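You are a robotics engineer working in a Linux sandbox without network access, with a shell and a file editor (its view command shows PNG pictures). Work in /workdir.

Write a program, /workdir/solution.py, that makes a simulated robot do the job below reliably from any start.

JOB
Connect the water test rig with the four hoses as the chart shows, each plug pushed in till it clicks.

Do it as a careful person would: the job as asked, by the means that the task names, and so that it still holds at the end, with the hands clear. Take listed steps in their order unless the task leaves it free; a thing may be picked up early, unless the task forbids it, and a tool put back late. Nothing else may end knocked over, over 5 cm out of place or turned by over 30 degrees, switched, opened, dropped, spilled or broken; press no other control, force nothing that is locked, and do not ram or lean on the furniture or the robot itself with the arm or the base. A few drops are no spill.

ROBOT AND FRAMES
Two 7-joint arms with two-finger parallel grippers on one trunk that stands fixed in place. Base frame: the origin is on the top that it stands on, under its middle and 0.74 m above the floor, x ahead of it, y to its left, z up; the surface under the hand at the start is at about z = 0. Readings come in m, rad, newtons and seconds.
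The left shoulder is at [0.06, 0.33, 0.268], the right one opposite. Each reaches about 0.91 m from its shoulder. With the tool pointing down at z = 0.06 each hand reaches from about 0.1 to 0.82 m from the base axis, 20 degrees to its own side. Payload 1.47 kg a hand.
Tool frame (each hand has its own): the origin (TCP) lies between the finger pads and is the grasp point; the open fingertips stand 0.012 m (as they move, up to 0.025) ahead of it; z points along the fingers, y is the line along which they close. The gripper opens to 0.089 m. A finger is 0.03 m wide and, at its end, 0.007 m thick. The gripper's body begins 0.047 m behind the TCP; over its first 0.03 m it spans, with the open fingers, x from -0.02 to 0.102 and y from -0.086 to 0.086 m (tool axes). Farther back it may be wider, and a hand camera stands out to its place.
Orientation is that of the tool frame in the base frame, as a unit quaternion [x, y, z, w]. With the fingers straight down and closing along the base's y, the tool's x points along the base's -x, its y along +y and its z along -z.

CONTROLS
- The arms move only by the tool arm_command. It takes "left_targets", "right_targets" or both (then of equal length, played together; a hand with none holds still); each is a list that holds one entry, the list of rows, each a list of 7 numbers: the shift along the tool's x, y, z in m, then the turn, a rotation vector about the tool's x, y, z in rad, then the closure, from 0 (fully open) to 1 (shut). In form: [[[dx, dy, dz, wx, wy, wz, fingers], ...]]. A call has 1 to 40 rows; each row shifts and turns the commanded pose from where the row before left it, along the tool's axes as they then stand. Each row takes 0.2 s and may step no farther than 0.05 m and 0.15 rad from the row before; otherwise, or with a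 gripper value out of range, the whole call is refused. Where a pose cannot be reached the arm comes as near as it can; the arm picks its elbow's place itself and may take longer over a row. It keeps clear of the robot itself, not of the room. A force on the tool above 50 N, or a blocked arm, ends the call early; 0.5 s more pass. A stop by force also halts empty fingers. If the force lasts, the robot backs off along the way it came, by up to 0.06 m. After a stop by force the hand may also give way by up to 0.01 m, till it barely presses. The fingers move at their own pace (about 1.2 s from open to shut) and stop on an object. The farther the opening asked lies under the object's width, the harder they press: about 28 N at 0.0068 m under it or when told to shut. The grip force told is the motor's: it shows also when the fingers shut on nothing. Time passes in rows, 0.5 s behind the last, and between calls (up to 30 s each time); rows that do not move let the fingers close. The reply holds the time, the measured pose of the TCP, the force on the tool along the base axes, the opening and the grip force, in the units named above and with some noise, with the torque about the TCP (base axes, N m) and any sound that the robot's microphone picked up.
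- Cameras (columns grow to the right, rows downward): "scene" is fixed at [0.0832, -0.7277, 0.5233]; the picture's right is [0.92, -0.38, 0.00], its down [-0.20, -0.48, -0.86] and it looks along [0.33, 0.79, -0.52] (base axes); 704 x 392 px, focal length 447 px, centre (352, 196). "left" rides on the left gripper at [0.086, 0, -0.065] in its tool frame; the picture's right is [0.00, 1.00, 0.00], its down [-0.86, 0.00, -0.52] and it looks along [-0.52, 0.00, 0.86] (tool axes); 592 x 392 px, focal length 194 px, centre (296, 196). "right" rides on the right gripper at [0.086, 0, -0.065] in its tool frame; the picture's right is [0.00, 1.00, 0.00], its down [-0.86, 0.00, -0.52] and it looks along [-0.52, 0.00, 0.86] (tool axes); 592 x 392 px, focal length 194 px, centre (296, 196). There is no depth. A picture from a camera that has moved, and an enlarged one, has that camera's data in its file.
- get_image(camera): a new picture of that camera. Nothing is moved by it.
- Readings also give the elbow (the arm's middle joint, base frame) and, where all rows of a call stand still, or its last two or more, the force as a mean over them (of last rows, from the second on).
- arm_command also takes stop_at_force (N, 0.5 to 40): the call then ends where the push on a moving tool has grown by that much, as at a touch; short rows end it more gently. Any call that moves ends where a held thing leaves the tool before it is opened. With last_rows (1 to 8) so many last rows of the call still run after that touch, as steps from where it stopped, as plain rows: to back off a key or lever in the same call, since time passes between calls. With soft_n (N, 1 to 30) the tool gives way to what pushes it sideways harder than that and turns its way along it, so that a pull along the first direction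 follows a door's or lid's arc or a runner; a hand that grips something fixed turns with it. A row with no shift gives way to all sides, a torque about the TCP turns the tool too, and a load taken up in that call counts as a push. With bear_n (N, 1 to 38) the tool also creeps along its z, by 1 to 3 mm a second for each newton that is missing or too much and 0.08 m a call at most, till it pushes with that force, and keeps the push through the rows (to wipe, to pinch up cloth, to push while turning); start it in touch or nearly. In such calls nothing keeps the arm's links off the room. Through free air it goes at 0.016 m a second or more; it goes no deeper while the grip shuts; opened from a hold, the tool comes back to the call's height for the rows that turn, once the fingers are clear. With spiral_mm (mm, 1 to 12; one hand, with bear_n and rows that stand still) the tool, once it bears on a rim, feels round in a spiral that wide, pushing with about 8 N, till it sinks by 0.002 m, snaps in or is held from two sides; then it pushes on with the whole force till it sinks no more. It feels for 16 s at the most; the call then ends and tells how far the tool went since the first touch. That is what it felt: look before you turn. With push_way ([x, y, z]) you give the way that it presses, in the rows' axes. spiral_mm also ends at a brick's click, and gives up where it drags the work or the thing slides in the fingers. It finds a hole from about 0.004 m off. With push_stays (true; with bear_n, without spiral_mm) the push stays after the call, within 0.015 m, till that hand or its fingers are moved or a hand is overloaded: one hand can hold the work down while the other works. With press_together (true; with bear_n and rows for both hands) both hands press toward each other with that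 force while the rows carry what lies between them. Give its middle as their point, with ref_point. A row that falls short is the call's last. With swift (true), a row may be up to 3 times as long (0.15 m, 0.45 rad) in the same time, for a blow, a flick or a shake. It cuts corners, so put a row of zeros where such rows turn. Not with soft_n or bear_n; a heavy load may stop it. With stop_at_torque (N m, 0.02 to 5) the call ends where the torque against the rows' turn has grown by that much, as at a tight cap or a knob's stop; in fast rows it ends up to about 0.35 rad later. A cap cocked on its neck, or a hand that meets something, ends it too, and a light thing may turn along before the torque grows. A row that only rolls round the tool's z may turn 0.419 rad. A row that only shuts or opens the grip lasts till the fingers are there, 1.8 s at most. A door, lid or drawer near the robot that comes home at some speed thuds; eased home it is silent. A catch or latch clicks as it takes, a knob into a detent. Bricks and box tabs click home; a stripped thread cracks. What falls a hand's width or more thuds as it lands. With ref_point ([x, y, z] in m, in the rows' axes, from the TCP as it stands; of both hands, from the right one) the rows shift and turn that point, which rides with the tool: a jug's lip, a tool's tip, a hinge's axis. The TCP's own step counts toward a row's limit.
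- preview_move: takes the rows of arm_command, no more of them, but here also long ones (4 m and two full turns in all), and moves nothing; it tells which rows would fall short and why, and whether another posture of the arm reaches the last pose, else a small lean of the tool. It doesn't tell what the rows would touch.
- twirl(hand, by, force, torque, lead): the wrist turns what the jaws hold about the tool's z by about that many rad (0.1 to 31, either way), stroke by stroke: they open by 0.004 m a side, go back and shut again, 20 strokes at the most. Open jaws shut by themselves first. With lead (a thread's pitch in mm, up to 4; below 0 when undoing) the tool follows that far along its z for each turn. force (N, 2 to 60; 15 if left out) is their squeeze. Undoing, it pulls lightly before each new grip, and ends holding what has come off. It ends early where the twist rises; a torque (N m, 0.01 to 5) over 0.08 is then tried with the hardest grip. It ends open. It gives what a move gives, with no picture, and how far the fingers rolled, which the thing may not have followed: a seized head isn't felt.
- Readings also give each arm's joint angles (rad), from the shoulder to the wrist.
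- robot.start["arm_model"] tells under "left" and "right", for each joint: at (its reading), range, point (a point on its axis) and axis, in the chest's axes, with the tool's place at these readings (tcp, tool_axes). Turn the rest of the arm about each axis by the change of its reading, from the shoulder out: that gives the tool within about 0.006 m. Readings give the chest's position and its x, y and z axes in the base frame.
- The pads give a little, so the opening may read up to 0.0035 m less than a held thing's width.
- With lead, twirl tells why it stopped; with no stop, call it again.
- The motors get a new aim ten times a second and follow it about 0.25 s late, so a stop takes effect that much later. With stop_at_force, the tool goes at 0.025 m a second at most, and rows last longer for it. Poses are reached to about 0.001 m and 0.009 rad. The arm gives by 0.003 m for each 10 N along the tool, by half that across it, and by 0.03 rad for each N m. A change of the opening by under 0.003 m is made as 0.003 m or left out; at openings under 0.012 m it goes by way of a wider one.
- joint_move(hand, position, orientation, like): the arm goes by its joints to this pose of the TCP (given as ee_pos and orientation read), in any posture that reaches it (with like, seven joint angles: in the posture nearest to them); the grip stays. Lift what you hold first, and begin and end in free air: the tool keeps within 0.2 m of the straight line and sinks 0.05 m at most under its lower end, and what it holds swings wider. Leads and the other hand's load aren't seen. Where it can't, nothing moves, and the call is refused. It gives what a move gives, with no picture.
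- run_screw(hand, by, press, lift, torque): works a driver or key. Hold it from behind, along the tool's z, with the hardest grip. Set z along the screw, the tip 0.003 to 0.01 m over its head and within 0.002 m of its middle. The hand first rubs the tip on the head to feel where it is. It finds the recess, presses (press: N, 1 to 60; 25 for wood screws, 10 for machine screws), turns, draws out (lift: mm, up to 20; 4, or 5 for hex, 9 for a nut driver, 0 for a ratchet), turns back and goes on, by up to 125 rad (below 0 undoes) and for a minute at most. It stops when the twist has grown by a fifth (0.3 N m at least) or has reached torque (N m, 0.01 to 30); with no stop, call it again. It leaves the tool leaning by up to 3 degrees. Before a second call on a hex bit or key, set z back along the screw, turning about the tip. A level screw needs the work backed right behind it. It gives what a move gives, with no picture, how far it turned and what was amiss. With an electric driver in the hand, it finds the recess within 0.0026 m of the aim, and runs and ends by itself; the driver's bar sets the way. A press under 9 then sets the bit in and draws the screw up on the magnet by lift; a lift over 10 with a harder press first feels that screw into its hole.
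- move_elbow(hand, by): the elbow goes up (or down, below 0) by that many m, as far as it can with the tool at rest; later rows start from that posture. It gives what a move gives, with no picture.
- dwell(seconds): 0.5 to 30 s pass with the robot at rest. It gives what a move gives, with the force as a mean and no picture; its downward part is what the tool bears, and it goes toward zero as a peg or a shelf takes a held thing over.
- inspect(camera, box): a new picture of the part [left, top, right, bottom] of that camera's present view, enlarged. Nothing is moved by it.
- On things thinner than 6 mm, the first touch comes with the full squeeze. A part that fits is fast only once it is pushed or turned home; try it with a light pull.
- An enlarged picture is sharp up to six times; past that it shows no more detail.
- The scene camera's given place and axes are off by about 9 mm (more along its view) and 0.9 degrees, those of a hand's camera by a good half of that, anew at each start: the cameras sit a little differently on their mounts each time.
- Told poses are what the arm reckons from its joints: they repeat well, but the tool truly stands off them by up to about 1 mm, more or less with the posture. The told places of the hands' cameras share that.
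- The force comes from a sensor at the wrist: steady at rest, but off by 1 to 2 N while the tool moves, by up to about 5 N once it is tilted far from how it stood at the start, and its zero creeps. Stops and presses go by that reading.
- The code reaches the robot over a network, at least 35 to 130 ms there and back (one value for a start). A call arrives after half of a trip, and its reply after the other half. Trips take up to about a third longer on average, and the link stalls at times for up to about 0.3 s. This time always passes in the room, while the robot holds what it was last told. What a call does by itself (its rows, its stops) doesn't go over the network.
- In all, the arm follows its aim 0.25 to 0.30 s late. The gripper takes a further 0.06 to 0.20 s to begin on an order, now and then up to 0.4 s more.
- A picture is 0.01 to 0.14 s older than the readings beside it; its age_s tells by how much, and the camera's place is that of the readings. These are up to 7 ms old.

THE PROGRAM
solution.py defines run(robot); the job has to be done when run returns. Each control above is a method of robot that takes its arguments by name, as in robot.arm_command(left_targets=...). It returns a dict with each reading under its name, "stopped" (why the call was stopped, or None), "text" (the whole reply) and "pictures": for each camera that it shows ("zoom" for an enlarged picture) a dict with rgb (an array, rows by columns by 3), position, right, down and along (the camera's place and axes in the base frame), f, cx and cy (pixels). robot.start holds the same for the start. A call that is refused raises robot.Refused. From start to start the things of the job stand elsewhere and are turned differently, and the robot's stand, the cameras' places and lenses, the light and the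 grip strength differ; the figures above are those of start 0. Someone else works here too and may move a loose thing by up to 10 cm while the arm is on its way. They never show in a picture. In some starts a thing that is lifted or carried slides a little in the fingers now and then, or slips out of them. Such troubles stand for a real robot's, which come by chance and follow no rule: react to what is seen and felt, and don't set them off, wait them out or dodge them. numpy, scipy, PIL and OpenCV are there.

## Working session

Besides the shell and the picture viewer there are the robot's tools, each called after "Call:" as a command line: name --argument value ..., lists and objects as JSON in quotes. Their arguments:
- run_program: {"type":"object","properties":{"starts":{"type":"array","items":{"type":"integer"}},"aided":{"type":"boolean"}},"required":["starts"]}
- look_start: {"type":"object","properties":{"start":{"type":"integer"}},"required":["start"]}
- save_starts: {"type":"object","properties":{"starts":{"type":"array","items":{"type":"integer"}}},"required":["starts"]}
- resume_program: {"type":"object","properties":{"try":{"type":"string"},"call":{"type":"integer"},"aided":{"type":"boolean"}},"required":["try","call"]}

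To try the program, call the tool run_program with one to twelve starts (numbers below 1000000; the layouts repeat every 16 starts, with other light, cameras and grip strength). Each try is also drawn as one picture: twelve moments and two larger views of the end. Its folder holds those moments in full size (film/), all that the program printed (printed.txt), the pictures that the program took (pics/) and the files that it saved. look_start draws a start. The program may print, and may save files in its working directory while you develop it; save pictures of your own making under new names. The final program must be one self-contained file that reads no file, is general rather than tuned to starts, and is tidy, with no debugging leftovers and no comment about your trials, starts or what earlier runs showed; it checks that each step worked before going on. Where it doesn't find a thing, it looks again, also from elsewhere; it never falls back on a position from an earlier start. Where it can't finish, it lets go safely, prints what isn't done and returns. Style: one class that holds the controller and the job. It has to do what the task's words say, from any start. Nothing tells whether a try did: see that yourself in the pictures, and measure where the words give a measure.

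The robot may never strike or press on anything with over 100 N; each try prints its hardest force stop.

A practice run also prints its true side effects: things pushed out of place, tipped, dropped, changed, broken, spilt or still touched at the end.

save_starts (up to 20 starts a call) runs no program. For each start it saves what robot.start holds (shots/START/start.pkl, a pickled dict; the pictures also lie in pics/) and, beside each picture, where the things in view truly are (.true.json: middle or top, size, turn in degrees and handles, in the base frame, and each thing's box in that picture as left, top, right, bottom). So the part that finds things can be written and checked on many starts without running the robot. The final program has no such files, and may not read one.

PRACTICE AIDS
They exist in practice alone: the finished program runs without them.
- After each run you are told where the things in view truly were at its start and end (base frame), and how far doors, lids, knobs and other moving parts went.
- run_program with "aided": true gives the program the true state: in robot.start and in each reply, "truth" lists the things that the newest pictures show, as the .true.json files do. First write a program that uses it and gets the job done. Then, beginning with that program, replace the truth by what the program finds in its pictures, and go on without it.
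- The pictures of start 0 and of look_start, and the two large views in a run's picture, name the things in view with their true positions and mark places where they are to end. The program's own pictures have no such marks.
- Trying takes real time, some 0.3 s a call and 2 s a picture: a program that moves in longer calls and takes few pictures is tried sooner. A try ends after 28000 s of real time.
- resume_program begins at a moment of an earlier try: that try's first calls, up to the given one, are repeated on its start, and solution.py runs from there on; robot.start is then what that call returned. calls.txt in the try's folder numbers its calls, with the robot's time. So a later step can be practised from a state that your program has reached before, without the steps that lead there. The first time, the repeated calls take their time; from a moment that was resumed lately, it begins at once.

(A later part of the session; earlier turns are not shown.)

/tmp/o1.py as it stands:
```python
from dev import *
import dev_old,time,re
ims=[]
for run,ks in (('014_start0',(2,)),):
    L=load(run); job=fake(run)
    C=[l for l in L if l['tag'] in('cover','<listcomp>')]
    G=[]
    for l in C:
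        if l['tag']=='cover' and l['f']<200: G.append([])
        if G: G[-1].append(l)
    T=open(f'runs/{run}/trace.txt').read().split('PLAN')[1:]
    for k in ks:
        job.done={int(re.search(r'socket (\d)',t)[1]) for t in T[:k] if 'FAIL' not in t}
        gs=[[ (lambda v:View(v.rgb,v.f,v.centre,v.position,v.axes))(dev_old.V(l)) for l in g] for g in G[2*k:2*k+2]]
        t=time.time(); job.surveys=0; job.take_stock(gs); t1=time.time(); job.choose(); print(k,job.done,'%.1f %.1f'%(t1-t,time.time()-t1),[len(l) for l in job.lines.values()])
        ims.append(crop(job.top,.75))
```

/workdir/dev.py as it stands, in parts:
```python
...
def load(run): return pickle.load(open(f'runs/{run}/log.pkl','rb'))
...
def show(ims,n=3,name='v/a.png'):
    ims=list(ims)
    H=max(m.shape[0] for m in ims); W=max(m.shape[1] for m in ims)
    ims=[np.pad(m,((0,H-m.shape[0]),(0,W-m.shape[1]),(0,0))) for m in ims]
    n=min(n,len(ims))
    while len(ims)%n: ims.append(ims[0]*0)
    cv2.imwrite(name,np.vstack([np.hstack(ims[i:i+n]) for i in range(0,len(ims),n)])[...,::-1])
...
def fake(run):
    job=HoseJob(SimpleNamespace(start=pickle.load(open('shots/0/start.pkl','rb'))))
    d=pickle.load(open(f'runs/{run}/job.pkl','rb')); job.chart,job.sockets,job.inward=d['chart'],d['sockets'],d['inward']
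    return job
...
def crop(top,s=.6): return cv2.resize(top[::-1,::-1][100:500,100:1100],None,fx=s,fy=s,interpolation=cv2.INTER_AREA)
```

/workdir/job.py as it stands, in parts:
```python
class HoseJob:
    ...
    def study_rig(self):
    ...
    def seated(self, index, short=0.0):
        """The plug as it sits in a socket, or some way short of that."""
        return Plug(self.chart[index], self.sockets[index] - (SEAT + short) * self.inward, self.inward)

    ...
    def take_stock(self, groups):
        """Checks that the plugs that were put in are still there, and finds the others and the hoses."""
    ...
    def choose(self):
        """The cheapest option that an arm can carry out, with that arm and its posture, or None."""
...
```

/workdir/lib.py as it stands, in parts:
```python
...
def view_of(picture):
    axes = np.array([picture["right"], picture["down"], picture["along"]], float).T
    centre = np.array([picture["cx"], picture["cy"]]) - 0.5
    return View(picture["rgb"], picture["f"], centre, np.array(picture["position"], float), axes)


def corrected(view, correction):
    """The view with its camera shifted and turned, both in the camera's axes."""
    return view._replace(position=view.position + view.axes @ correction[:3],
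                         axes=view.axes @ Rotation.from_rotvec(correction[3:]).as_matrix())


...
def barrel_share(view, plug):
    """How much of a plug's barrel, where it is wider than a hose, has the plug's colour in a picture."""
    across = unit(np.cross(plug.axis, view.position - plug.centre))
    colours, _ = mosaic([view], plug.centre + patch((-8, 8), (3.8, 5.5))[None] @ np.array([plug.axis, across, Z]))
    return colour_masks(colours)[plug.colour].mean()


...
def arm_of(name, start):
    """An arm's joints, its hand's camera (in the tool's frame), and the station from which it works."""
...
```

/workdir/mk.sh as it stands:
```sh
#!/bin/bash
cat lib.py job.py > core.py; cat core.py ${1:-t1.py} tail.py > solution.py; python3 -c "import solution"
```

Call:
run_program --starts '[108,109,110,111,114,116,119,120,121,122,125,138]'

```text
start 108: the program ran to its end; ended at 605 s after 437 calls; force stops 0; side effects: none; picture: runs/039_start108/film.png
truly, at the start (base frame, m): blue hose middle [0.34, -0.097, 0.006]; blue hose plug middle [0.283, 0.117, 0.008], turned -163.0 degrees; blue hose plug middle [0.345, -0.32, 0.007], turned 175.0 degrees; green hose middle [0.209, -0.111, 0.004]; green hose plug middle [0.161, 0.108, 0.008], turned -166.0 degrees; green hose plug middle [0.257, -0.331, 0.008], turned -169.0 degrees; yellow hose middle [0.327, 0.008, 0.007]; yellow hose plug middle [0.351, 0.231, 0.007], turned 174.0 degrees; yellow hose plug middle [0.306, -0.216, 0.007], turned 179.0 degrees; red hose middle [0.278, -0.075, 0.004]; red hose plug middle [0.249, 0.147, 0.008], turned 1.0 degrees; red hose plug middle [0.306, -0.298, 0.008], turned 12.0 degrees; hose chart middle [0.598, -0.035, 0.133], turned -89.0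 degrees; blue button middle [0.243, -0.42, 0.019], turned -90.0 degrees; display module middle [0.307, -0.447, 0.015], turned -90.0 degrees; red button middle [0.243, -0.465, 0.019], turned -90.0 degrees
truly, at the end (base frame, m): blue hose middle [0.337, -0.132, 0.013]; blue hose plug middle [0.304, 0.088, 0.042], turned -59.0 degrees; blue hose plug middle [0.363, -0.354, 0.008], turned 9.0 degrees; green hose middle [0.258, 0.028, 0.019]; green hose plug middle [0.365, 0.138, 0.038], turned 171.0 degrees; green hose plug middle [0.365, -0.082, 0.037], turned -101.0 degrees; yellow hose middle [0.273, -0.092, 0.02]; yellow hose plug middle [0.365, 0.052, 0.038], turned 95.0 degrees; yellow hose plug middle [0.365, -0.237, 0.038], turned -123.0 degrees; red hose middle [0.252, -0.232, 0.019]; red hose plug middle [0.365, -0.158, 0.037], turned 101.0 degrees; red hose plug middle [0.365, -0.308, 0.038], turned 170.0 degrees; blue button middle [0.243, -0.42, 0.019], turned -90.0 degrees; display module middle [0.307, -0.447, 0.015], turned -90.0 degrees; red button middle [0.243, -0.465, 0.019], turned -90.0 degrees; hose chart middle [0.598, -0.035, 0.133], turned -89.0 degrees
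yellow hose: stopped in row 2 (right hand): the force on the tool changed by as much as was asked; the commanded pose now lies on the row's line, as far along as the tool got; looking again
Not done: no further plug could be pushed home. Not connected, counted from the left: socket 1 (blue), socket 4 (blue).

start 109: the program ran to its end; ended at 1077 s after 740 calls; force stops 0; side effects: none; picture: runs/039_start109/film.png
truly, at the start (base frame, m): blue hose middle [0.275, -0.038, 0.004]; blue hose plug middle [0.268, 0.186, 0.008], turned -176.0 degrees; blue hose plug middle [0.281, -0.263, 0.008], turned 6.0 degrees; green hose middle [0.162, -0.025, 0.004]; green hose plug middle [0.204, -0.246, 0.008], turned -171.0 degrees; yellow hose middle [0.336, -0.034, 0.006]; yellow hose plug middle [0.357, 0.189, 0.007], turned -7.0 degrees; yellow hose plug middle [0.337, -0.258, 0.007], turned 4.0 degrees; red hose middle [0.315, 0.126, 0.004]; red hose plug middle [0.287, 0.349, 0.008], turned -165.0 degrees; red hose plug middle [0.35, -0.096, 0.008], turned 13.0 degrees; hose chart middle [0.601, 0.03, 0.133], turned -87.0 degrees; display module middle [0.307, -0.397, 0.015], turned -90.0 degrees; blue button middle [0.243, -0.37, 0.019], turned -90.0 degrees; panel key rack middle [0.271, -0.415, 0.004], turned -90.0 degrees; red button middle [0.243, -0.415, 0.019], turned -90.0 degrees
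truly, at the end (base frame, m): blue hose middle [0.263, 0.15, 0.019]; blue hose plug middle [0.365, 0.272, 0.038], turned 115.0 degrees; blue hose plug middle [0.365, 0.028, 0.038], turned -96.0 degrees; green hose middle [0.258, 0.079, 0.021]; green hose plug middle [0.365, 0.188, 0.038], turned 94.0 degrees; green hose plug middle [0.365, -0.032, 0.038], turned -94.0 degrees; yellow hose middle [0.296, -0.066, 0.026]; yellow hose plug middle [0.365, 0.101, 0.038], turned -87.0 degrees; yellow hose plug middle [0.365, -0.188, 0.038], turned 93.0 degrees; red hose middle [0.26, -0.189, 0.023]; red hose plug middle [0.365, -0.107, 0.038], turned -96.0 degrees; red hose plug middle [0.365, -0.258, 0.038], turned 92.0 degrees; blue button middle [0.243, -0.37, 0.019], turned -90.0 degrees; display module middle [0.307, -0.397, 0.015], turned -90.0 degrees; hose chart middle [0.601, 0.03, 0.133], turned -87.0 degrees; red button middle [0.243, -0.415, 0.019], turned -90.0 degrees
red hose: stopped in row 11 (left hand): the force on the tool changed by as much as was asked; the commanded pose now lies on the row's line, as far along as the tool got; looking again
All eight plugs are in as the chart shows.

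start 110: the program ran to its end; ended at 1043 s after 725 calls; force stops 0; side effects: none; picture: runs/039_start110/film.png
truly, at the start (base frame, m): blue hose middle [0.274, 0.045, 0.004]; blue hose plug middle [0.259, 0.269, 0.008], turned -174.0 degrees; blue hose plug middle [0.29, -0.179, 0.008], turned 9.0 degrees; green hose middle [0.155, 0.003, 0.004]; green hose plug middle [0.206, 0.221, 0.008], turned 168.0 degrees; green hose plug middle [0.103, -0.216, 0.008], turned 165.0 degrees; yellow hose middle [0.337, 0.019, 0.004]; yellow hose plug middle [0.324, 0.243, 0.008], turned -175.0 degrees; yellow hose plug middle [0.35, -0.206, 0.008], turned 8.0 degrees; red hose middle [0.214, -0.104, 0.005]; red hose plug middle [0.163, 0.114, 0.008], turned 23.0 degrees; red hose plug middle [0.269, -0.322, 0.007], turned 14.0 degrees; hose chart middle [0.596, 0.013, 0.133], turned -90.0 degrees; blue button middle [0.243, -0.42, 0.019], turned -90.0 degrees; display module middle [0.307, -0.447, 0.015], turned -90.0 degrees; red button middle [0.243, -0.465, 0.019], turned -90.0 degrees
truly, at the end (base frame, m): blue hose middle [0.263, 0.1, 0.018]; blue hose plug middle [0.365, 0.222, 0.038], turned -96.0 degrees; blue hose plug middle [0.365, -0.022, 0.037], turned -97.0 degrees; green hose middle [0.258, 0.027, 0.021]; green hose plug middle [0.365, 0.138, 0.038], turned 168.0 degrees; green hose plug middle [0.365, -0.082, 0.037], turned 100.0 degrees; yellow hose middle [0.273, -0.094, 0.022]; yellow hose plug middle [0.365, 0.052, 0.038], turned 93.0 degrees; yellow hose plug middle [0.365, -0.238, 0.038], turned 92.0 degrees; red hose middle [0.252, -0.233, 0.019]; red hose plug middle [0.365, -0.158, 0.038], turned -129.0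 degrees; red hose plug middle [0.365, -0.308, 0.038], turned 94.0 degrees; hose chart middle [0.596, 0.013, 0.133], turned -90.0 degrees; blue button middle [0.243, -0.42, 0.019], turned -90.0 degrees
All eight plugs are in as the chart shows.

start 111: the program ran to its end; ended at 1153 s after 775 calls; force stops 0; side effects: none; picture: runs/039_start111/film.png
truly, at the start (base frame, m): blue hose middle [0.286, -0.008, 0.004]; blue hose plug middle [0.277, 0.216, 0.008], turned -175.0 degrees; blue hose plug middle [0.296, -0.233, 0.008], turned 7.0 degrees; green hose middle [0.2, -0.143, 0.004]; green hose plug middle [0.24, -0.364, 0.008], turned -171.0 degrees; yellow hose middle [0.33, 0.057, 0.004]; yellow hose plug middle [0.319, 0.281, 0.008], turned -175.0 degrees; yellow hose plug middle [0.341, -0.167, 0.008], turned 7.0 degrees; red hose middle [0.205, -0.014, 0.004]; red hose plug middle [0.243, -0.236, 0.008], turned 14.0 degrees; hose chart middle [0.6, 0.027, 0.133], turned -88.0 degrees; display module middle [0.307, -0.447, 0.015], turned -90.0 degrees; blue button middle [0.243, -0.42, 0.019], turned -90.0 degrees; panel key rack middle [0.271, -0.465, 0.004], turned -90.0 degrees; red button middle [0.243, -0.465, 0.019], turned -90.0 degrees; buzzer middle [0.307, -0.51, 0.014], turned -90.0 degrees
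truly, at the end (base frame, m): blue hose middle [0.263, 0.099, 0.019]; blue hose plug middle [0.365, 0.222, 0.038], turned -149.0 degrees; blue hose plug middle [0.365, -0.022, 0.038], turned 105.0 degrees; green hose middle [0.258, 0.028, 0.02]; green hose plug middle [0.365, 0.138, 0.038], turned -124.0 degrees; green hose plug middle [0.365, -0.082, 0.038], turned -98.0 degrees; yellow hose middle [0.274, -0.094, 0.02]; yellow hose plug middle [0.365, 0.052, 0.038], turned -95.0 degrees; yellow hose plug middle [0.365, -0.238, 0.038], turned 94.0 degrees; red hose middle [0.252, -0.232, 0.019]; red hose plug middle [0.365, -0.158, 0.038], turned -99.0 degrees; red hose plug middle [0.365, -0.308, 0.038], turned 94.0 degrees; hose chart middle [0.6, 0.027, 0.133], turned -88.0 degrees; blue button middle [0.243, -0.42, 0.019], turned -90.0 degrees
All eight plugs are in as the chart shows.

start 114: the program ran to its end; ended at 1113 s after 774 calls; force stops 0; side effects: none; picture: runs/039_start114/film.png
truly, at the start (base frame, m): blue hose middle [0.295, -0.076, 0.004]; blue hose plug middle [0.264, 0.146, 0.008], turned -168.0 degrees; blue hose plug middle [0.326, -0.299, 0.008], turned 16.0 degrees; green hose middle [0.193, -0.054, 0.006]; green hose plug middle [0.252, -0.271, 0.007], turned -165.0 degrees; yellow hose middle [0.341, 0.08, 0.004]; yellow hose plug middle [0.343, 0.304, 0.008], turned 177.0 degrees; yellow hose plug middle [0.352, -0.145, 0.008], turned 18.0 degrees; red hose middle [0.202, 0.001, 0.004]; red hose plug middle [0.217, 0.224, 0.008], turned 2.0 degrees; red hose plug middle [0.162, -0.219, 0.008], turned 1.0 degrees; hose chart middle [0.61, 0.01, 0.133], turned -86.0 degrees; blue button middle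 [0.243, -0.37, 0.019], turned -90.0 degrees; display module middle [0.307, -0.397, 0.015], turned -90.0 degrees; red button middle [0.243, -0.415, 0.019], turned -90.0 degrees; panel key rack middle [0.271, -0.415, 0.004], turned -90.0 degrees
truly, at the end (base frame, m): blue hose middle [0.263, 0.149, 0.019]; blue hose plug middle [0.365, 0.272, 0.038], turned 122.0 degrees; blue hose plug middle [0.365, 0.028, 0.038], turned 99.0 degrees; green hose middle [0.257, 0.078, 0.026]; green hose plug middle [0.365, 0.188, 0.038], turned 90.0 degrees; green hose plug middle [0.365, -0.032, 0.037], turned -88.0 degrees; yellow hose middle [0.274, -0.045, 0.02]; yellow hose plug middle [0.365, 0.102, 0.038], turned 111.0 degrees; yellow hose plug middle [0.365, -0.188, 0.038], turned 94.0 degrees; red hose middle [0.252, -0.182, 0.019]; red hose plug middle [0.365, -0.108, 0.038], turned 93.0 degrees; red hose plug middle [0.365, -0.258, 0.037], turned -98.0 degrees; blue button middle [0.243, -0.371, 0.019], turned -90.0 degrees; hose chart middle [0.61, 0.01, 0.133], turned -86.0 degrees; display module middle [0.307, -0.398, 0.015], turned -90.0 degrees; red button middle [0.243, -0.416, 0.019], turned -90.0 degrees
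All eight plugs are in as the chart shows.

start 116: the program ran to its end; ended at 1304 s after 854 calls; force stops 0; side effects: none; picture: runs/039_start116/film.png
truly, at the start (base frame, m): blue hose middle [0.294, -0.054, 0.005]; blue hose plug middle [0.295, 0.169, 0.008], turned 10.0 degrees; blue hose plug middle [0.323, -0.276, 0.008], turned 5.0 degrees; green hose middle [0.209, -0.037, 0.004]; green hose plug middle [0.212, 0.187, 0.008], turned -178.0 degrees; green hose plug middle [0.189, -0.261, 0.008], turned 158.0 degrees; yellow hose middle [0.322, -0.087, 0.004]; yellow hose plug middle [0.356, 0.135, 0.008], turned 178.0 degrees; yellow hose plug middle [0.277, -0.307, 0.008], turned 79.0 degrees; red hose middle [0.24, -0.016, 0.006]; red hose plug middle [0.27, 0.206, 0.007], turned -2.0 degrees; red hose plug middle [0.18, -0.232, 0.008], turned -36.0 degrees; hose chart middle [0.599, 0.098, 0.133], turned -87.0 degrees; display module middle [0.307, -0.397, 0.015], turned -90.0 degrees; blue button middle [0.243, -0.37, 0.019], turned -90.0 degrees; panel key rack middle [0.271, -0.415, 0.004], turned -90.0 degrees
truly, at the end (base frame, m): blue hose middle [0.262, 0.149, 0.019]; blue hose plug middle [0.365, 0.272, 0.038], turned 94.0 degrees; blue hose plug middle [0.365, 0.028, 0.038], turned -91.0 degrees; green hose middle [0.258, 0.078, 0.019]; green hose plug middle [0.365, 0.188, 0.038], turned 150.0 degrees; green hose plug middle [0.365, -0.032, 0.037], turned -99.0 degrees; yellow hose middle [0.273, -0.044, 0.018]; yellow hose plug middle [0.365, 0.102, 0.038], turned -121.0 degrees; yellow hose plug middle [0.365, -0.188, 0.037], turned -154.0 degrees; red hose middle [0.252, -0.182, 0.019]; red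 hose plug middle [0.365, -0.108, 0.038], turned 91.0 degrees; red hose plug middle [0.365, -0.258, 0.038], turned -93.0 degrees; hose chart middle [0.599, 0.098, 0.133], turned -87.0 degrees; blue button middle [0.243, -0.37, 0.019], turned -90.0 degrees; display module middle [0.307, -0.397, 0.015], turned -90.0 degrees; red button middle [0.243, -0.415, 0.019], turned -90.0 degrees
red hose: the fingers do not hold what they should; looking again
red hose: the plug slipped out of the fingers; looking again
All eight plugs are in as the chart shows.

start 119: the program ran to its end; ended at 1050 s after 740 calls; force stops 0; side effects: none; picture: runs/039_start119/film.png
truly, at the start (base frame, m): blue hose middle [0.282, 0.02, 0.004]; blue hose plug middle [0.277, 0.244, 0.008], turned -176.0 degrees; blue hose plug middle [0.288, -0.205, 0.008], turned 6.0 degrees; green hose middle [0.199, -0.037, 0.004]; green hose plug middle [0.176, 0.186, 0.008], turned -173.0 degrees; green hose plug middle [0.221, -0.261, 0.008], turned -176.0 degrees; yellow hose middle [0.324, 0.067, 0.006]; yellow hose plug middle [0.34, 0.29, 0.008], turned -5.0 degrees; yellow hose plug middle [0.302, -0.157, 0.008], turned -30.0 degrees; red hose middle [0.327, -0.037, 0.006]; red hose plug middle [0.358, 0.182, 0.008], turned 91.0 degrees; red hose plug middle [0.341, -0.259, 0.008], turned 170.0 degrees; hose chart middle [0.607, 0.087, 0.133], turned -97.0 degrees; display module middle [0.307, -0.397, 0.015], turned -90.0 degrees; blue button middle [0.243, -0.37, 0.019], turned -90.0 degrees; panel key rack middle [0.271, -0.415, 0.004], turned -90.0 degrees
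truly, at the end (base frame, m): blue hose middle [0.263, 0.15, 0.019]; blue hose plug middle [0.365, 0.272, 0.038], turned 138.0 degrees; blue hose plug middle [0.365, 0.028, 0.038], turned -93.0 degrees; green hose middle [0.258, 0.078, 0.02]; green hose plug middle [0.365, 0.188, 0.038], turned 97.0 degrees; green hose plug middle [0.365, -0.032, 0.038], turned -95.0 degrees; yellow hose middle [0.274, -0.044, 0.02]; yellow hose plug middle [0.365, 0.102, 0.038], turned 105.0 degrees; yellow hose plug middle [0.365, -0.188, 0.038], turned -92.0 degrees; red hose middle [0.253, -0.17, 0.022]; red hose plug middle [0.365, -0.108, 0.038], turned -93.0 degrees; red hose plug middle [0.365, -0.258, 0.038], turned 95.0 degrees; hose chart middle [0.607, 0.087, 0.133], turned -97.0 degrees; blue button middle [0.243, -0.37, 0.019], turned -90.0 degrees; display module middle [0.307, -0.397, 0.015], turned -90.0 degrees; red button middle [0.243, -0.415, 0.019], turned -90.0 degrees
All eight plugs are in as the chart shows.

start 120: the program ran to its end; ended at 1046 s after 745 calls; force stops 0; side effects: none; picture: runs/039_start120/film.png
truly, at the start (base frame, m): blue hose middle [0.215, 0.009, 0.004]; blue hose plug middle [0.221, 0.233, 0.008], turned -176.0 degrees; blue hose plug middle [0.21, -0.216, 0.008], turned 4.0 degrees; green hose middle [0.157, -0.012, 0.005]; green hose plug middle [0.266, 0.18, 0.013], turned 152.0 degrees; green hose plug middle [0.097, -0.226, 0.007], turned 172.0 degrees; yellow hose middle [0.273, 0.165, 0.004]; yellow hose plug middle [0.261, 0.389, 0.008], turned -175.0 degrees; yellow hose plug middle [0.285, -0.06, 0.008], turned 13.0 degrees; red hose middle [0.156, 0.171, 0.004]; red hose plug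 middle [0.208, 0.389, 0.008], turned -25.0 degrees; red hose plug middle [0.103, -0.047, 0.008], turned -9.0 degrees; hose chart middle [0.539, 0.081, 0.133], turned -90.0 degrees
truly, at the end (base frame, m): blue hose middle [0.213, 0.25, 0.019]; blue hose plug middle [0.315, 0.372, 0.038], turned 147.0 degrees; blue hose plug middle [0.315, 0.128, 0.038], turned -96.0 degrees; green hose middle [0.207, 0.178, 0.025]; green hose plug middle [0.315, 0.288, 0.038], turned 90.0 degrees; green hose plug middle [0.315, 0.068, 0.037], turned -88.0 degrees; yellow hose middle [0.224, 0.056, 0.019]; yellow hose plug middle [0.315, 0.202, 0.038], turned 159.0 degrees; yellow hose plug middle [0.315, -0.088, 0.038], turned 104.0 degrees; red hose middle [0.201, -0.083, 0.019]; red hose plug middle [0.315, -0.008, 0.037], turned 92.0 degrees; red hose plug middle [0.315, -0.158, 0.038], turned -95.0 degrees; display module middle [0.257, -0.297, 0.015], turned -90.0 degrees; blue button middle [0.193, -0.27, 0.019], turned -90.0 degrees; hose chart middle [0.539, 0.081, 0.133], turned -90.0 degrees; red button middle [0.193, -0.315, 0.019], turned -90.0 degrees
All eight plugs are in as the chart shows.

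start 121: the program ran to its end; ended at 1216 s after 811 calls; force stops 0; side effects: none; picture: runs/039_start121/film.png
truly, at the start (base frame, m): blue hose middle [0.308, -0.046, 0.004]; blue hose plug middle [0.273, 0.176, 0.008], turned -169.0 degrees; blue hose plug middle [0.344, -0.268, 0.008], turned 14.0 degrees; green hose middle [0.19, 0.055, 0.006]; green hose plug middle [0.176, 0.277, 0.007], turned 178.0 degrees; green hose plug middle [0.253, -0.158, 0.007], turned -149.0 degrees; yellow hose middle [0.328, 0.072, 0.004]; yellow hose plug middle [0.308, 0.295, 0.008], turned -173.0 degrees; yellow hose plug middle [0.347, -0.152, 0.008], turned 10.0 degrees; red hose middle [0.216, 0.033, 0.004]; red hose plug middle [0.255, 0.253, 0.008], turned -4.0 degrees; red hose plug middle [0.159, -0.184, 0.008], turned -5.0 degrees; hose chart middle [0.603, -0.06, 0.133], turned -86.0 degrees; blue button middle [0.243, -0.37, 0.019], turned -90.0 degrees; display module middle [0.307, -0.397, 0.015], turned -90.0 degrees; red button middle [0.243, -0.415, 0.019], turned -90.0 degrees
truly, at the end (base frame, m): blue hose middle [0.263, 0.151, 0.019]; blue hose plug middle [0.365, 0.272, 0.038], turned 96.0 degrees; blue hose plug middle [0.365, 0.028, 0.038], turned -93.0 degrees; green hose middle [0.257, 0.078, 0.025]; green hose plug middle [0.365, 0.188, 0.038], turned 90.0 degrees; green hose plug middle [0.365, -0.032, 0.037], turned -90.0 degrees; yellow hose middle [0.273, -0.043, 0.023]; yellow hose plug middle [0.365, 0.102, 0.038], turned 95.0 degrees; yellow hose plug middle [0.365, -0.188, 0.038], turned 109.0 degrees; red hose middle [0.252, -0.182, 0.019]; red hose plug middle [0.365, -0.108, 0.038], turned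 92.0 degrees; red hose plug middle [0.365, -0.258, 0.038], turned -101.0 degrees; hose chart middle [0.603, -0.06, 0.133], turned -86.0 degrees; blue button middle [0.243, -0.37, 0.019], turned -90.0 degrees; display module middle [0.307, -0.397, 0.015], turned -90.0 degrees; red button middle [0.243, -0.415, 0.019], turned -90.0 degrees
blue hose: the fingers do not hold what they should; looking again
blue hose: stopped in row 4 (right hand): the force on the tool changed by as much as was asked; the commanded pose now lies on the row's line, as far along as the tool got; looking again
All eight plugs are in as the chart shows.

start 122: the program ran to its end; ended at 1116 s after 779 calls; force stops 0; side effects: none; picture: runs/039_start122/film.png
truly, at the start (base frame, m): blue hose middle [0.239, 0.027, 0.004]; blue hose plug middle [0.24, 0.251, 0.008], turned -178.0 degrees; blue hose plug middle [0.237, -0.198, 0.008], turned 4.0 degrees; green hose middle [0.128, 0.033, 0.004]; green hose plug middle [0.158, 0.255, 0.008], turned 174.0 degrees; yellow hose middle [0.286, 0.004, 0.004]; yellow hose plug middle [0.283, 0.228, 0.008], turned -177.0 degrees; yellow hose plug middle [0.289, -0.221, 0.008], turned 5.0 degrees; red hose middle [0.205, 0.082, 0.004]; red hose plug middle [0.208, 0.306, 0.008], turned -30.0 degrees; red hose plug middle [0.203, -0.143, 0.008], turned 4.0 degrees; hose chart middle [0.547, 0.075, 0.133], turned -89.0 degrees; display module middle [0.257, -0.397, 0.015], turned -90.0 degrees
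truly, at the end (base frame, m): blue hose middle [0.213, 0.15, 0.018]; blue hose plug middle [0.315, 0.272, 0.038], turned -141.0 degrees; blue hose plug middle [0.315, 0.028, 0.038], turned -95.0 degrees; green hose middle [0.207, 0.077, 0.023]; green hose plug middle [0.315, 0.188, 0.038], turned -104.0 degrees; green hose plug middle [0.315, -0.032, 0.038], turned -95.0 degrees; yellow hose middle [0.223, -0.044, 0.023]; yellow hose plug middle [0.315, 0.102, 0.038], turned -90.0 degrees; yellow hose plug middle [0.315, -0.188, 0.038], turned 93.0 degrees; red hose middle [0.202, -0.183, 0.019]; red hose plug middle [0.315, -0.108, 0.038], turned 93.0 degrees; red hose plug middle [0.315, -0.258, 0.038], turned 160.0 degrees; hose chart middle [0.547, 0.075, 0.133], turned -89.0 degrees; blue button middle [0.193, -0.37, 0.019], turned -90.0 degrees; display module middle [0.257, -0.397, 0.015], turned -90.0 degrees; red button middle [0.193, -0.415, 0.019], turned -90.0 degrees
All eight plugs are in as the chart shows.

start 125: the program ran to its end; ended at 1113 s after 731 calls; force stops 0; side effects: none; picture: runs/039_start125/film.png
truly, at the start (base frame, m): blue hose middle [0.275, -0.038, 0.004]; blue hose plug middle [0.268, 0.186, 0.008], turned -176.0 degrees; blue hose plug middle [0.281, -0.263, 0.008], turned 6.0 degrees; green hose middle [0.162, -0.025, 0.004]; green hose plug middle [0.204, -0.246, 0.008], turned -171.0 degrees; yellow hose middle [0.336, -0.034, 0.006]; yellow hose plug middle [0.357, 0.189, 0.007], turned -7.0 degrees; yellow hose plug middle [0.337, -0.258, 0.007], turned 4.0 degrees; red hose middle [0.315, 0.126, 0.004]; red hose plug middle [0.287, 0.349, 0.008], turned -165.0 degrees; red hose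 plug middle [0.35, -0.096, 0.008], turned 13.0 degrees; hose chart middle [0.601, 0.03, 0.133], turned -87.0 degrees; blue button middle [0.243, -0.37, 0.019], turned -90.0 degrees; display module middle [0.307, -0.397, 0.015], turned -90.0 degrees; red button middle [0.243, -0.415, 0.019], turned -90.0 degrees; panel key rack middle [0.271, -0.415, 0.004], turned -90.0 degrees
truly, at the end (base frame, m): blue hose middle [0.263, 0.15, 0.019]; blue hose plug middle [0.365, 0.272, 0.038], turned 115.0 degrees; blue hose plug middle [0.365, 0.028, 0.038], turned -94.0 degrees; green hose middle [0.258, 0.078, 0.021]; green hose plug middle [0.365, 0.188, 0.038], turned 92.0 degrees; green hose plug middle [0.365, -0.032, 0.038], turned -93.0 degrees; yellow hose middle [0.297, -0.067, 0.026]; yellow hose plug middle [0.365, 0.101, 0.038], turned -87.0 degrees; yellow hose plug middle [0.365, -0.188, 0.037], turned 94.0 degrees; red hose middle [0.26, -0.191, 0.023]; red hose plug middle [0.365, -0.107, 0.038], turned -95.0 degrees; red hose plug middle [0.365, -0.258, 0.038], turned 96.0 degrees; blue button middle [0.243, -0.37, 0.019], turned -90.0 degrees; display module middle [0.307, -0.397, 0.015], turned -90.0 degrees; hose chart middle [0.601, 0.03, 0.133], turned -87.0 degrees; red button middle [0.243, -0.415, 0.019], turned -90.0 degrees
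red hose: stopped in row 11 (left hand): the force on the tool changed by as much as was asked; the commanded pose now lies on the row's line, as far along as the tool got; looking again
All eight plugs are in as the chart shows.

start 138: the program ran to its end; ended at 1460 s after 962 calls; force stops 0; side effects: none; picture: runs/039_start138/film.png
truly, at the start (base frame, m): blue hose middle [0.239, 0.027, 0.004]; blue hose plug middle [0.24, 0.251, 0.008], turned -178.0 degrees; blue hose plug middle [0.237, -0.198, 0.008], turned 4.0 degrees; green hose middle [0.128, 0.033, 0.004]; green hose plug middle [0.158, 0.255, 0.008], turned 174.0 degrees; green hose plug middle [0.098, -0.19, 0.008], turned 171.0 degrees; yellow hose middle [0.286, 0.004, 0.004]; yellow hose plug middle [0.283, 0.228, 0.008], turned -177.0 degrees; yellow hose plug middle [0.289, -0.221, 0.008], turned 5.0 degrees; red hose middle [0.205, 0.082, 0.004]; red hose plug middle [0.208, 0.306, 0.008], turned -30.0 degrees; red hose plug middle [0.203, -0.143, 0.008], turned 4.0 degrees; hose chart middle [0.547, 0.075, 0.133], turned -89.0 degrees
truly, at the end (base frame, m): blue hose middle [0.214, 0.147, 0.018]; blue hose plug middle [0.315, 0.272, 0.038], turned -159.0 degrees; blue hose plug middle [0.315, 0.028, 0.038], turned -96.0 degrees; green hose middle [0.208, 0.077, 0.022]; green hose plug middle [0.315, 0.188, 0.038], turned 159.0 degrees; green hose plug middle [0.315, -0.032, 0.038], turned -94.0 degrees; yellow hose middle [0.224, -0.043, 0.023]; yellow hose plug middle [0.315, 0.102, 0.038], turned -91.0 degrees; yellow hose plug middle [0.315, -0.188, 0.038], turned 92.0 degrees; red hose middle [0.201, -0.18, 0.02]; red hose plug middle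 [0.315, -0.108, 0.038], turned 91.0 degrees; red hose plug middle [0.315, -0.258, 0.038], turned -109.0 degrees; hose chart middle [0.547, 0.075, 0.133], turned -89.0 degrees; blue button middle [0.193, -0.37, 0.019], turned -90.0 degrees; display module middle [0.257, -0.397, 0.015], turned -90.0 degrees; red button middle [0.193, -0.415, 0.019], turned -90.0 degrees
red hose: the fingers do not hold what they should; looking again
red hose: the fingers did not get down; looking again
red hose: the fingers do not hold what they should; looking again
green hose: the fingers did not get down; looking again
green hose: the fingers did not get down; looking again
All eight plugs are in as the chart shows.
```

View /workdir/runs/038_start98/pics/782_zoom.png

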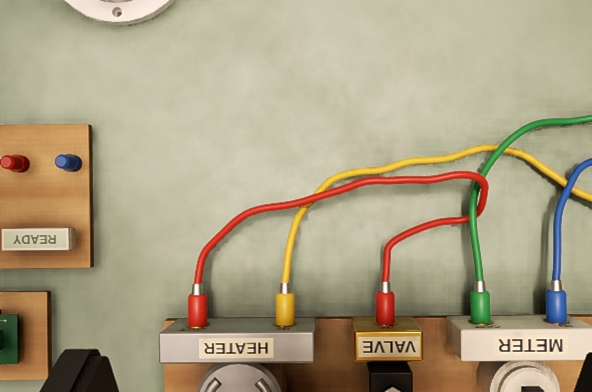

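View /workdir/runs/039_start108/film.png

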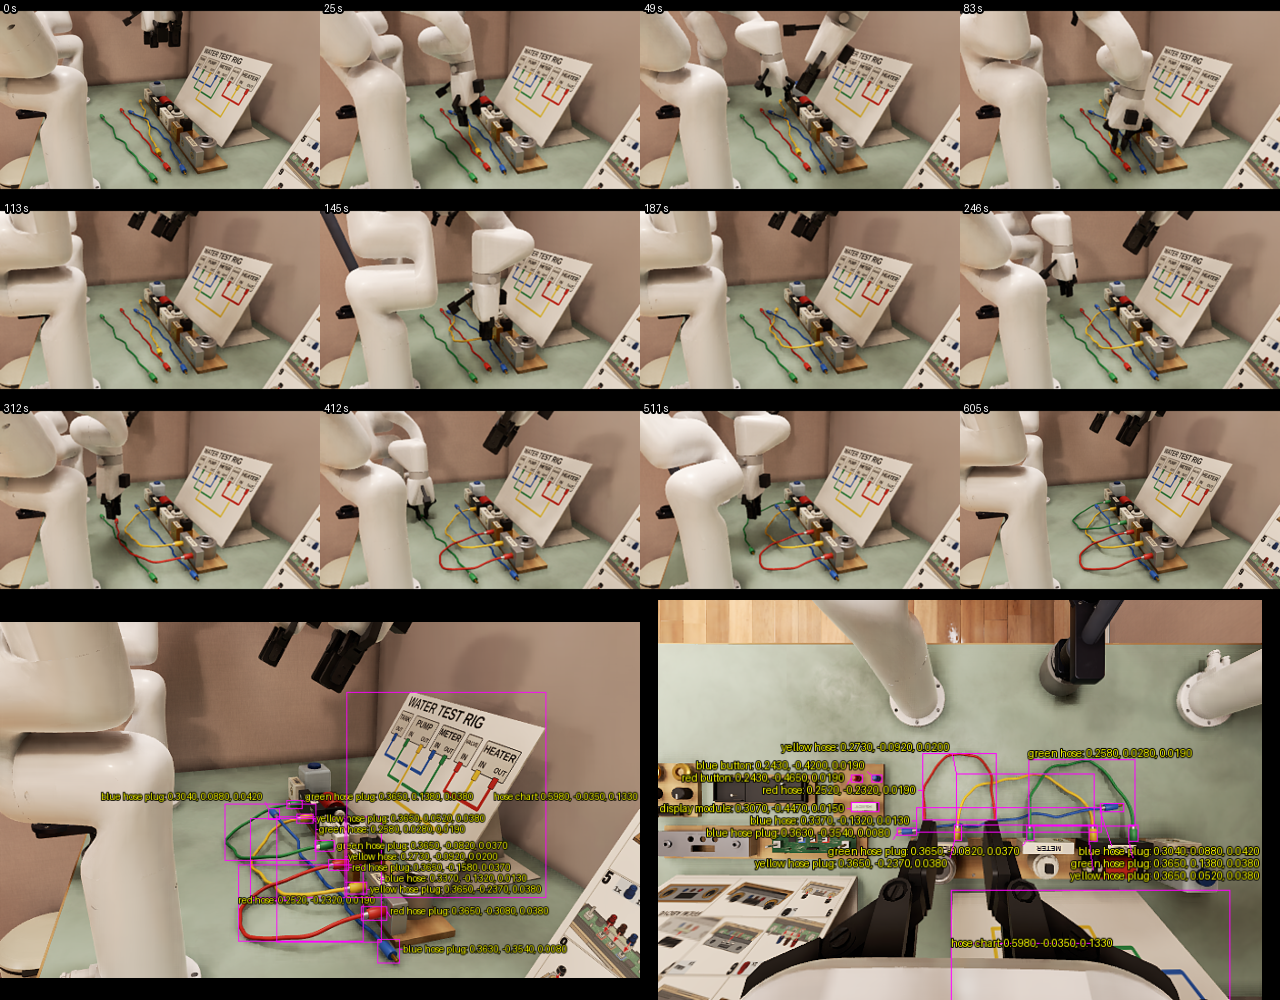

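```bash
cd /workdir; cp solution.py solution_v7.py; cp job.py job_v7.py; cp lib.py lib_v7.py; tail -62 runs/039_start108/calls.txt | tr '\n' ';'; ls runs/039_start108/pics | tail -14; cat t4.py; cat t4.json; cat t1.py; cat tail.py; cat rep.py
```

```text
376 545.6 s arm_command;377 546.6 s arm_command;378 547.6 s arm_command;379 548.6 s arm_command;380 549.6 s arm_command;381 550.4 s arm_command;382 552.0 s arm_command;383 562.1 s arm_command;384 565.8 s joint_move;385 567.7 s joint_move;386 567.8 s inspect;387 567.9 s inspect;388 567.9 s inspect;389 570.0 s joint_move;390 571.6 s arm_command;391 571.6 s inspect;392 571.7 s inspect;393 571.8 s inspect;394 575.2 s joint_move;395 575.3 s inspect;396 575.4 s inspect;397 575.5 s inspect;398 576.6 s joint_move;399 576.7 s inspect;400 576.7 s inspect;401 576.8 s inspect;402 580.5 s joint_move;403 580.6 s inspect;404 580.6 s inspect;405 580.7 s inspect;406 582.2 s joint_move;407 582.2 s inspect;408 582.3 s inspect;409 582.4 s inspect;410 585.8 s joint_move;411 585.9 s inspect;412 586.0 s inspect;413 586.0 s inspect;414 587.2 s joint_move;415 587.3 s inspect;416 587.4 s inspect;417 587.4 s inspect;418 591.1 s joint_move;419 591.2 s inspect;420 591.3 s inspect;421 591.4 s inspect;422 592.5 s joint_move;423 592.5 s inspect;424 592.6 s inspect;425 592.7 s inspect;426 596.3 s joint_move;427 596.4 s inspect;428 596.4 s inspect;429 596.5 s inspect;430 598.0 s joint_move;431 598.0 s inspect;432 598.1 s inspect;433 598.2 s inspect;434 601.9 s arm_command;435 602.7 s arm_command;436 604.3 s arm_command;437 605.1 s arm_command;469_zoom.json
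469_zoom.png
471_zoom.json
471_zoom.png
472_zoom.json
472_zoom.png
473_zoom.json
473_zoom.png
476_zoom.json
476_zoom.png
477_zoom.json
477_zoom.png
478_zoom.json
478_zoom.png
def test(job,robot):
    import json
    run,done,n=json.load(open('/workdir/t4.json'))
    restore(job,f'/workdir/runs/{run}/job.pkl',done)
    if n<0: job.step_out(job.arms[-n-1])
    for k in range(n):
        job.survey(0); plan=job.choose()
        if plan: job.carry_out(plan,job.shift_hose if plan.goal else job.plug_in)
    job.survey(0)
["036_start90",[0,2,3,6,7],6]
def test(job,robot):
    job.run()


def restore(job,path,done=()):
    import pickle
    d=pickle.load(open(path,'rb'))
    job.chart,job.sockets,job.inward,job.done=d['chart'],d['sockets'],d['inward'],set(done)
    for a in job.arms:
        a.correction,c,*s=d['arms'][a.name]; a.sockets=s[0] if s else job.sockets; a.camera=View(*c); a.closure=1-job.reading(a,'finger_gap')/0.0888 if job.reading(a,'gripper_force')<5 else 1.0; a.closure=float(np.clip(a.closure,0,1))
def run(robot):
    import pickle,sys,traceback
    np.set_printoptions(precision=4,suppress=True,linewidth=170)
    if 'arm_model' not in robot.start or 'left' not in robot.start.get('pictures',{}):
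        s=pickle.load(open('/workdir/shots/0/start.pkl','rb'))
        if 'left_ee_pos' not in robot.start: robot.start.update(robot.dwell(seconds=0.5))
        robot.start['arm_model']=s['arm_model']; robot.start['pictures']=s['pictures']
    job=HoseJob(robot)
    out=sys.stdout; sys.stdout=open('trace.txt','w')
    try:
        test(job,robot)
    finally:
        sys.stdout.close(); sys.stdout=out
        pickle.dump(job.log,open('log.pkl','wb'))
        pickle.dump(dict(chart=job.chart,sockets=job.sockets,inward=job.inward,arms={a.name:(a.correction,tuple(a.camera),a.sockets) for a in job.arms}),open('job.pkl','wb'))
def rep(f,*pairs):
    s=open(f).read()
    for a,b in zip(pairs[::2],pairs[1::2]):
        assert s.count(a)==1,(s.count(a),a); s=s.replace(a,b)
    open(f,'w').write(s)
def between(f,a,b,new):
    s=open(f).read(); i=s.index(a); j=s.index(b,i); open(f,'w').write(s[:i]+new+s[j:])
```

```bash
cd /workdir && cat > t5.py <<'E'
def test(job,robot):
    job.study_rig()
E
./mk.sh t5.py; cat o1.py; cat tops.py; cat tr.py
```

```text
from dev import *
import time
for run,ks in zip(sys.argv[1::2],sys.argv[2::2]):
    L=load(run); job=fake(run)
    for k in ks.split(','):
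        t=time.time(); stock(job,L,int(k)); t1=time.time(); print(run,k,end=' '); job.choose()
import cv2,numpy as np,sys
# tops.py run k,k,k [run k,k ...]
ims=[]
for run,ks in zip(sys.argv[1::2],sys.argv[2::2]):
    for k in ks.split(','):
        im=cv2.resize(cv2.imread(f'runs/{run}/top{int(k):02d}.jpg')[115:545,130:1070],None,fx=.53,fy=.53,interpolation=cv2.INTER_AREA)
        cv2.putText(im,f'{run[9:]}:{k}',(4,16),0,.55,(255,255,255),1,cv2.LINE_AA); ims.append(im)
while len(ims)%3: ims.append(ims[0]*0)
cv2.imwrite('v/a.png',np.vstack([np.hstack(ims[i:i+3]) for i in range(0,len(ims),3)]))
import sys,re,glob,os
# one line per plan
for run in sys.argv[1:]:
    run=run.replace('runs/','')
    parts=open(f'runs/{run}/trace.txt').read().split('PLAN')
    print('==',run,*[l[:60] for l in parts[0].split('\n') if 'REFUSED' in l or 'Not done' in l])
    for k,p in enumerate(parts[1:]):
        L=p.split('\n'); h=re.sub(r'\s+',' ',L[0]).replace('. ',' ').replace('.]',']').replace('[ ','[').replace(' pull 0.00','').replace(' slide 0.0 ',' ').replace('socket ','S').replace('left 0.0','L').replace('right 0.0','R').replace('cost ','c').replace('call ','@')
        out=[str(k)+h]
        for l in L[1:]:
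            if 'hand fit' in l: out.append('h'+re.sub(r'\s+',' ','%.0f,%.0f'%tuple(map(float,re.search(r'\[(.*?)\] tilt',l)[1].split()[::2])))+(' nomouth' if 'None' in l else ''))
            elif l.startswith('   pushed'): out.append('p'+l.split('[')[1].split()[0]+('' if 'True' in l else ' NOCLICK'))
            elif l.startswith('   first'): out.append('f'+l.split()[1])
            elif l.startswith('   down'):
                d=[float(v) for v in l[l.index('[')+1:-1].split()]
                if max(map(abs,d))>2: out.append('down%.0f,%.0f,%.0f'%tuple(d))
            elif 'hose:' in l: out.append('FAIL'+l.split('hose:')[1][:70].replace('; looking again',''))
            elif l.startswith(('SEATED','REFUSED','Not done','All','NOTE')): out.append(l[:90].replace('NOTE ','').replace('All eight plugs are in as the chart shows.','ALL').replace('firm ','').replace(' Fy ','/'))
            elif 'thud' in l: out.append('thud')
            elif 'passed its limit' in l: out.append('FORCESTOP')
        s=' '.join(out); m=re.fullmatch(r'(\d+) (\w)\w+ \[[^]]*\] (S\d) .*@\d+ (down\S+ )?h\S+ f\S+ p\S+',s)
        print(*((m[1]+m[2]+m[3],) if m and not os.environ.get('ALL') else (s+'\n',)),end=' ')
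```

Call:
resume_program --try "039_start108" --call 1

```text
start 108: the program crashed; ended at 57 s after 64 calls; force stops 0; side effects: none; picture: runs/040_start108/film.png
truly, at the start (base frame, m): blue hose middle [0.34, -0.097, 0.006]; blue hose plug middle [0.283, 0.117, 0.008], turned -163.0 degrees; blue hose plug middle [0.345, -0.32, 0.007], turned 175.0 degrees; green hose middle [0.209, -0.111, 0.004]; green hose plug middle [0.161, 0.108, 0.008], turned -166.0 degrees; green hose plug middle [0.257, -0.331, 0.008], turned -169.0 degrees; yellow hose middle [0.327, 0.008, 0.007]; yellow hose plug middle [0.351, 0.231, 0.007], turned 174.0 degrees; yellow hose plug middle [0.306, -0.216, 0.007], turned 179.0 degrees; red hose middle [0.278, -0.075, 0.004]; red hose plug middle [0.249, 0.147, 0.008], turned 1.0 degrees; red hose plug middle [0.306, -0.298, 0.008], turned 12.0 degrees; hose chart middle [0.598, -0.035, 0.133], turned -89.0 degrees; blue button middle [0.243, -0.42, 0.019], turned -90.0 degrees; display module middle [0.307, -0.447, 0.015], turned -90.0 degrees; red button middle [0.243, -0.465, 0.019], turned -90.0 degrees
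truly, at the end (base frame, m): blue hose middle [0.34, -0.097, 0.006]; blue hose plug middle [0.283, 0.117, 0.008], turned -163.0 degrees; blue hose plug middle [0.345, -0.32, 0.007], turned 175.0 degrees; green hose middle [0.209, -0.111, 0.004]; green hose plug middle [0.161, 0.108, 0.008], turned -166.0 degrees; green hose plug middle [0.257, -0.331, 0.008], turned -169.0 degrees; yellow hose middle [0.327, 0.008, 0.007]; yellow hose plug middle [0.351, 0.231, 0.007], turned 174.0 degrees; yellow hose plug middle [0.306, -0.216, 0.007], turned 179.0 degrees; red hose middle [0.278, -0.075, 0.004]; red hose plug middle [0.249, 0.147, 0.008], turned 1.0 degrees; red hose plug middle [0.306, -0.298, 0.008], turned 12.0 degrees; hose chart middle [0.598, -0.035, 0.133], turned -89.0 degrees
Traceback (most recent call last):
  File "solution.py", line 1185, in run
    test(job,robot)
    ~~~~^^^^^^^^^^^
  File "solution.py", line 1166, in test
    job.study_rig()
    ~~~~~~~~~~~~~^^
  File "solution.py", line 668, in study_rig
    self.calibrate(arm)
    ~~~~~~~~~~~~~~^^^^^
  File "solution.py", line 659, in calibrate
    raise RuntimeError(f"the {arm.name} camera could not be calibrated")
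RuntimeError: the right camera could not be calibrated
```

Call:
save_starts --starts '[108]'

```text
shots/108: start.pkl, pics/000_scene.true.json, pics/000_right.true.json, pics/000_left.true.json
```

```bash
cd /workdir && cat > t5.py <<'E'
def test(job,robot):
    import pickle
    s=pickle.load(open('/workdir/shots/108/start.pkl','rb'))
    job.arms=[arm_of(n,s) for n in ('left','right')]
    job.study_rig()
E
./mk.sh t5.py; cat dev.py
```

```text
import pickle, numpy as np, cv2, os, sys, io, contextlib
from core import *
np.set_printoptions(precision=4,suppress=True,linewidth=170)
def load(run): return pickle.load(open(f'runs/{run}/log.pkl','rb'))
def V(l):
    v=View(*l['view']); return corrected(v._replace(rgb=cv2.imdecode(v.rgb,1)),l['corr'])
def show(ims,n=3,name='v/a.png'):
    ims=list(ims)
    H=max(m.shape[0] for m in ims); W=max(m.shape[1] for m in ims)
    ims=[np.pad(m,((0,H-m.shape[0]),(0,W-m.shape[1]),(0,0))) for m in ims]
    n=min(n,len(ims))
    while len(ims)%n: ims.append(ims[0]*0)
    cv2.imwrite(name,np.vstack([np.hstack(ims[i:i+n]) for i in range(0,len(ims),n)])[...,::-1])
def draw(view,plug,img=None,gain=True):
    img=(255*(view.rgb/255.)**(0.55 if gain else 1)).astype(np.uint8).copy() if img is None else img
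    ac=unit(np.cross(plug.axis,view.position-plug.centre)); F=np.stack([plug.axis,np.cross(ac,plug.axis),ac])
    for p in project(view,plug.centre+plug_outline()@F).reshape(-1,2): cv2.circle(img,tuple(int(v) for v in np.round(p*16)),12,(255,0,255),-1,cv2.LINE_AA,4)
    return img
def fake(run):
    job=HoseJob(SimpleNamespace(start=pickle.load(open('shots/0/start.pkl','rb'))))
    d=pickle.load(open(f'runs/{run}/job.pkl','rb')); job.chart,job.sockets,job.inward=d['chart'],d['sockets'],d['inward']
    return job
def stock(job,L,k):
    S=[l for l in L if l['tag']=='survey' and l['survey']==k]
    job.done=set(S[0]['done']); job.surveys=0; job.take_stock([[V(l) for l in S if l['hand']==h] for h in ('left','right')])
def crop(top,s=.6): return cv2.resize(top[::-1,::-1][100:500,100:1100],None,fx=s,fy=s,interpolation=cv2.INTER_AREA)
```

Call:
resume_program --try "039_start108" --call 1

```text
start 108: the program ran to its end; ended at 57 s after 84 calls; force stops 0; side effects: none; picture: runs/042_start108/film.png
truly, at the start (base frame, m): blue hose middle [0.34, -0.097, 0.006]; blue hose plug middle [0.283, 0.117, 0.008], turned -163.0 degrees; blue hose plug middle [0.345, -0.32, 0.007], turned 175.0 degrees; green hose middle [0.209, -0.111, 0.004]; green hose plug middle [0.161, 0.108, 0.008], turned -166.0 degrees; green hose plug middle [0.257, -0.331, 0.008], turned -169.0 degrees; yellow hose middle [0.327, 0.008, 0.007]; yellow hose plug middle [0.351, 0.231, 0.007], turned 174.0 degrees; yellow hose plug middle [0.306, -0.216, 0.007], turned 179.0 degrees; red hose middle [0.278, -0.075, 0.004]; red hose plug middle [0.249, 0.147, 0.008], turned 1.0 degrees; red hose plug middle [0.306, -0.298, 0.008], turned 12.0 degrees; hose chart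 middle [0.598, -0.035, 0.133], turned -89.0 degrees; blue button middle [0.243, -0.42, 0.019], turned -90.0 degrees; display module middle [0.307, -0.447, 0.015], turned -90.0 degrees; red button middle [0.243, -0.465, 0.019], turned -90.0 degrees
truly, at the end (base frame, m): blue hose middle [0.34, -0.097, 0.006]; blue hose plug middle [0.283, 0.117, 0.008], turned -163.0 degrees; blue hose plug middle [0.345, -0.32, 0.007], turned 175.0 degrees; green hose middle [0.209, -0.111, 0.004]; green hose plug middle [0.161, 0.108, 0.008], turned -166.0 degrees; green hose plug middle [0.257, -0.331, 0.008], turned -169.0 degrees; yellow hose middle [0.327, 0.008, 0.007]; yellow hose plug middle [0.351, 0.231, 0.007], turned 174.0 degrees; yellow hose plug middle [0.306, -0.216, 0.007], turned 179.0 degrees; red hose middle [0.278, -0.075, 0.004]; red hose plug middle [0.249, 0.147, 0.008], turned 1.0 degrees; red hose plug middle [0.306, -0.298, 0.008], turned 12.0 degrees; blue button middle [0.243, -0.42, 0.019], turned -90.0 degrees; display module middle [0.307, -0.447, 0.015], turned -90.0 degrees; red button middle [0.243, -0.465, 0.019], turned -90.0 degrees; panel key rack middle [0.271, -0.465, 0.004], turned -90.0 degrees
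```

```bash
cd /workdir && cat runs/039_start108/pics/478_zoom.json; cat > o2.py <<'E'
from dev import *
import json,glob
def surveys(run,cal):
    d=pickle.load(open(f'runs/{cal}/job.pkl','rb')); S=[]
    for f in sorted(glob.glob(f'runs/{run}/pics/*_zoom.json'),key=lambda f:int(os.path.basename(f).split('_')[0])):
        j=json.load(open(f))
        if j['position'][2]>.38 and j['along'][0]<-.3 or (j['position'][2]>.33 and j['along'][2]<-.2 and j['along'][0]<-.3):
            j['rgb']=cv2.imread(f[:-4]+'png')[...,::-1].copy(); v=view_of(j)
            S.append(corrected(v,d['arms']['left' if v.position[1]>0 else 'right'][0]))
    return [[S[i:i+3],S[i+3:i+6]] for i in range(0,len(S),6)]
def stock2(job,g):
    job.done={i for i in range(8) if max(barrel_share(v,job.seated(i)) for v in g[0]+g[1])>.65}; job.take_stock(g)
if __name__=='__main__':
    run,cal,ks=sys.argv[1:4]; job=fake(cal); G=surveys(run,cal); print(len(G)); ims=[]
    for k in ks.split(','):
        print('--',k); stock2(job,G[int(k)]); job.choose(); ims.append(crop(job.top,.75))
    show(ims,2)
E
python3 o2.py 039_start108 042_start108 0,1,2,3,5,7
```

```text
{"position": [0.2847, -0.2293, 0.4596], "right": [-0.0012, 1.0, 0.0024], "down": [1.0, 0.0012, 0.0099], "along": [0.0099, 0.0024, -1.0], "f": 521.4, "cx": 328.2, "cy": 220.2, "age_s": 0.105}0
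-- 0Traceback (most recent call last):
  File "/workdir/o2.py", line 16, in <module>
    print('--',k); stock2(job,G[int(k)]); job.choose(); ims.append(crop(job.top,.75))
                              ~^^^^^^^^
IndexError: list index out of range
```

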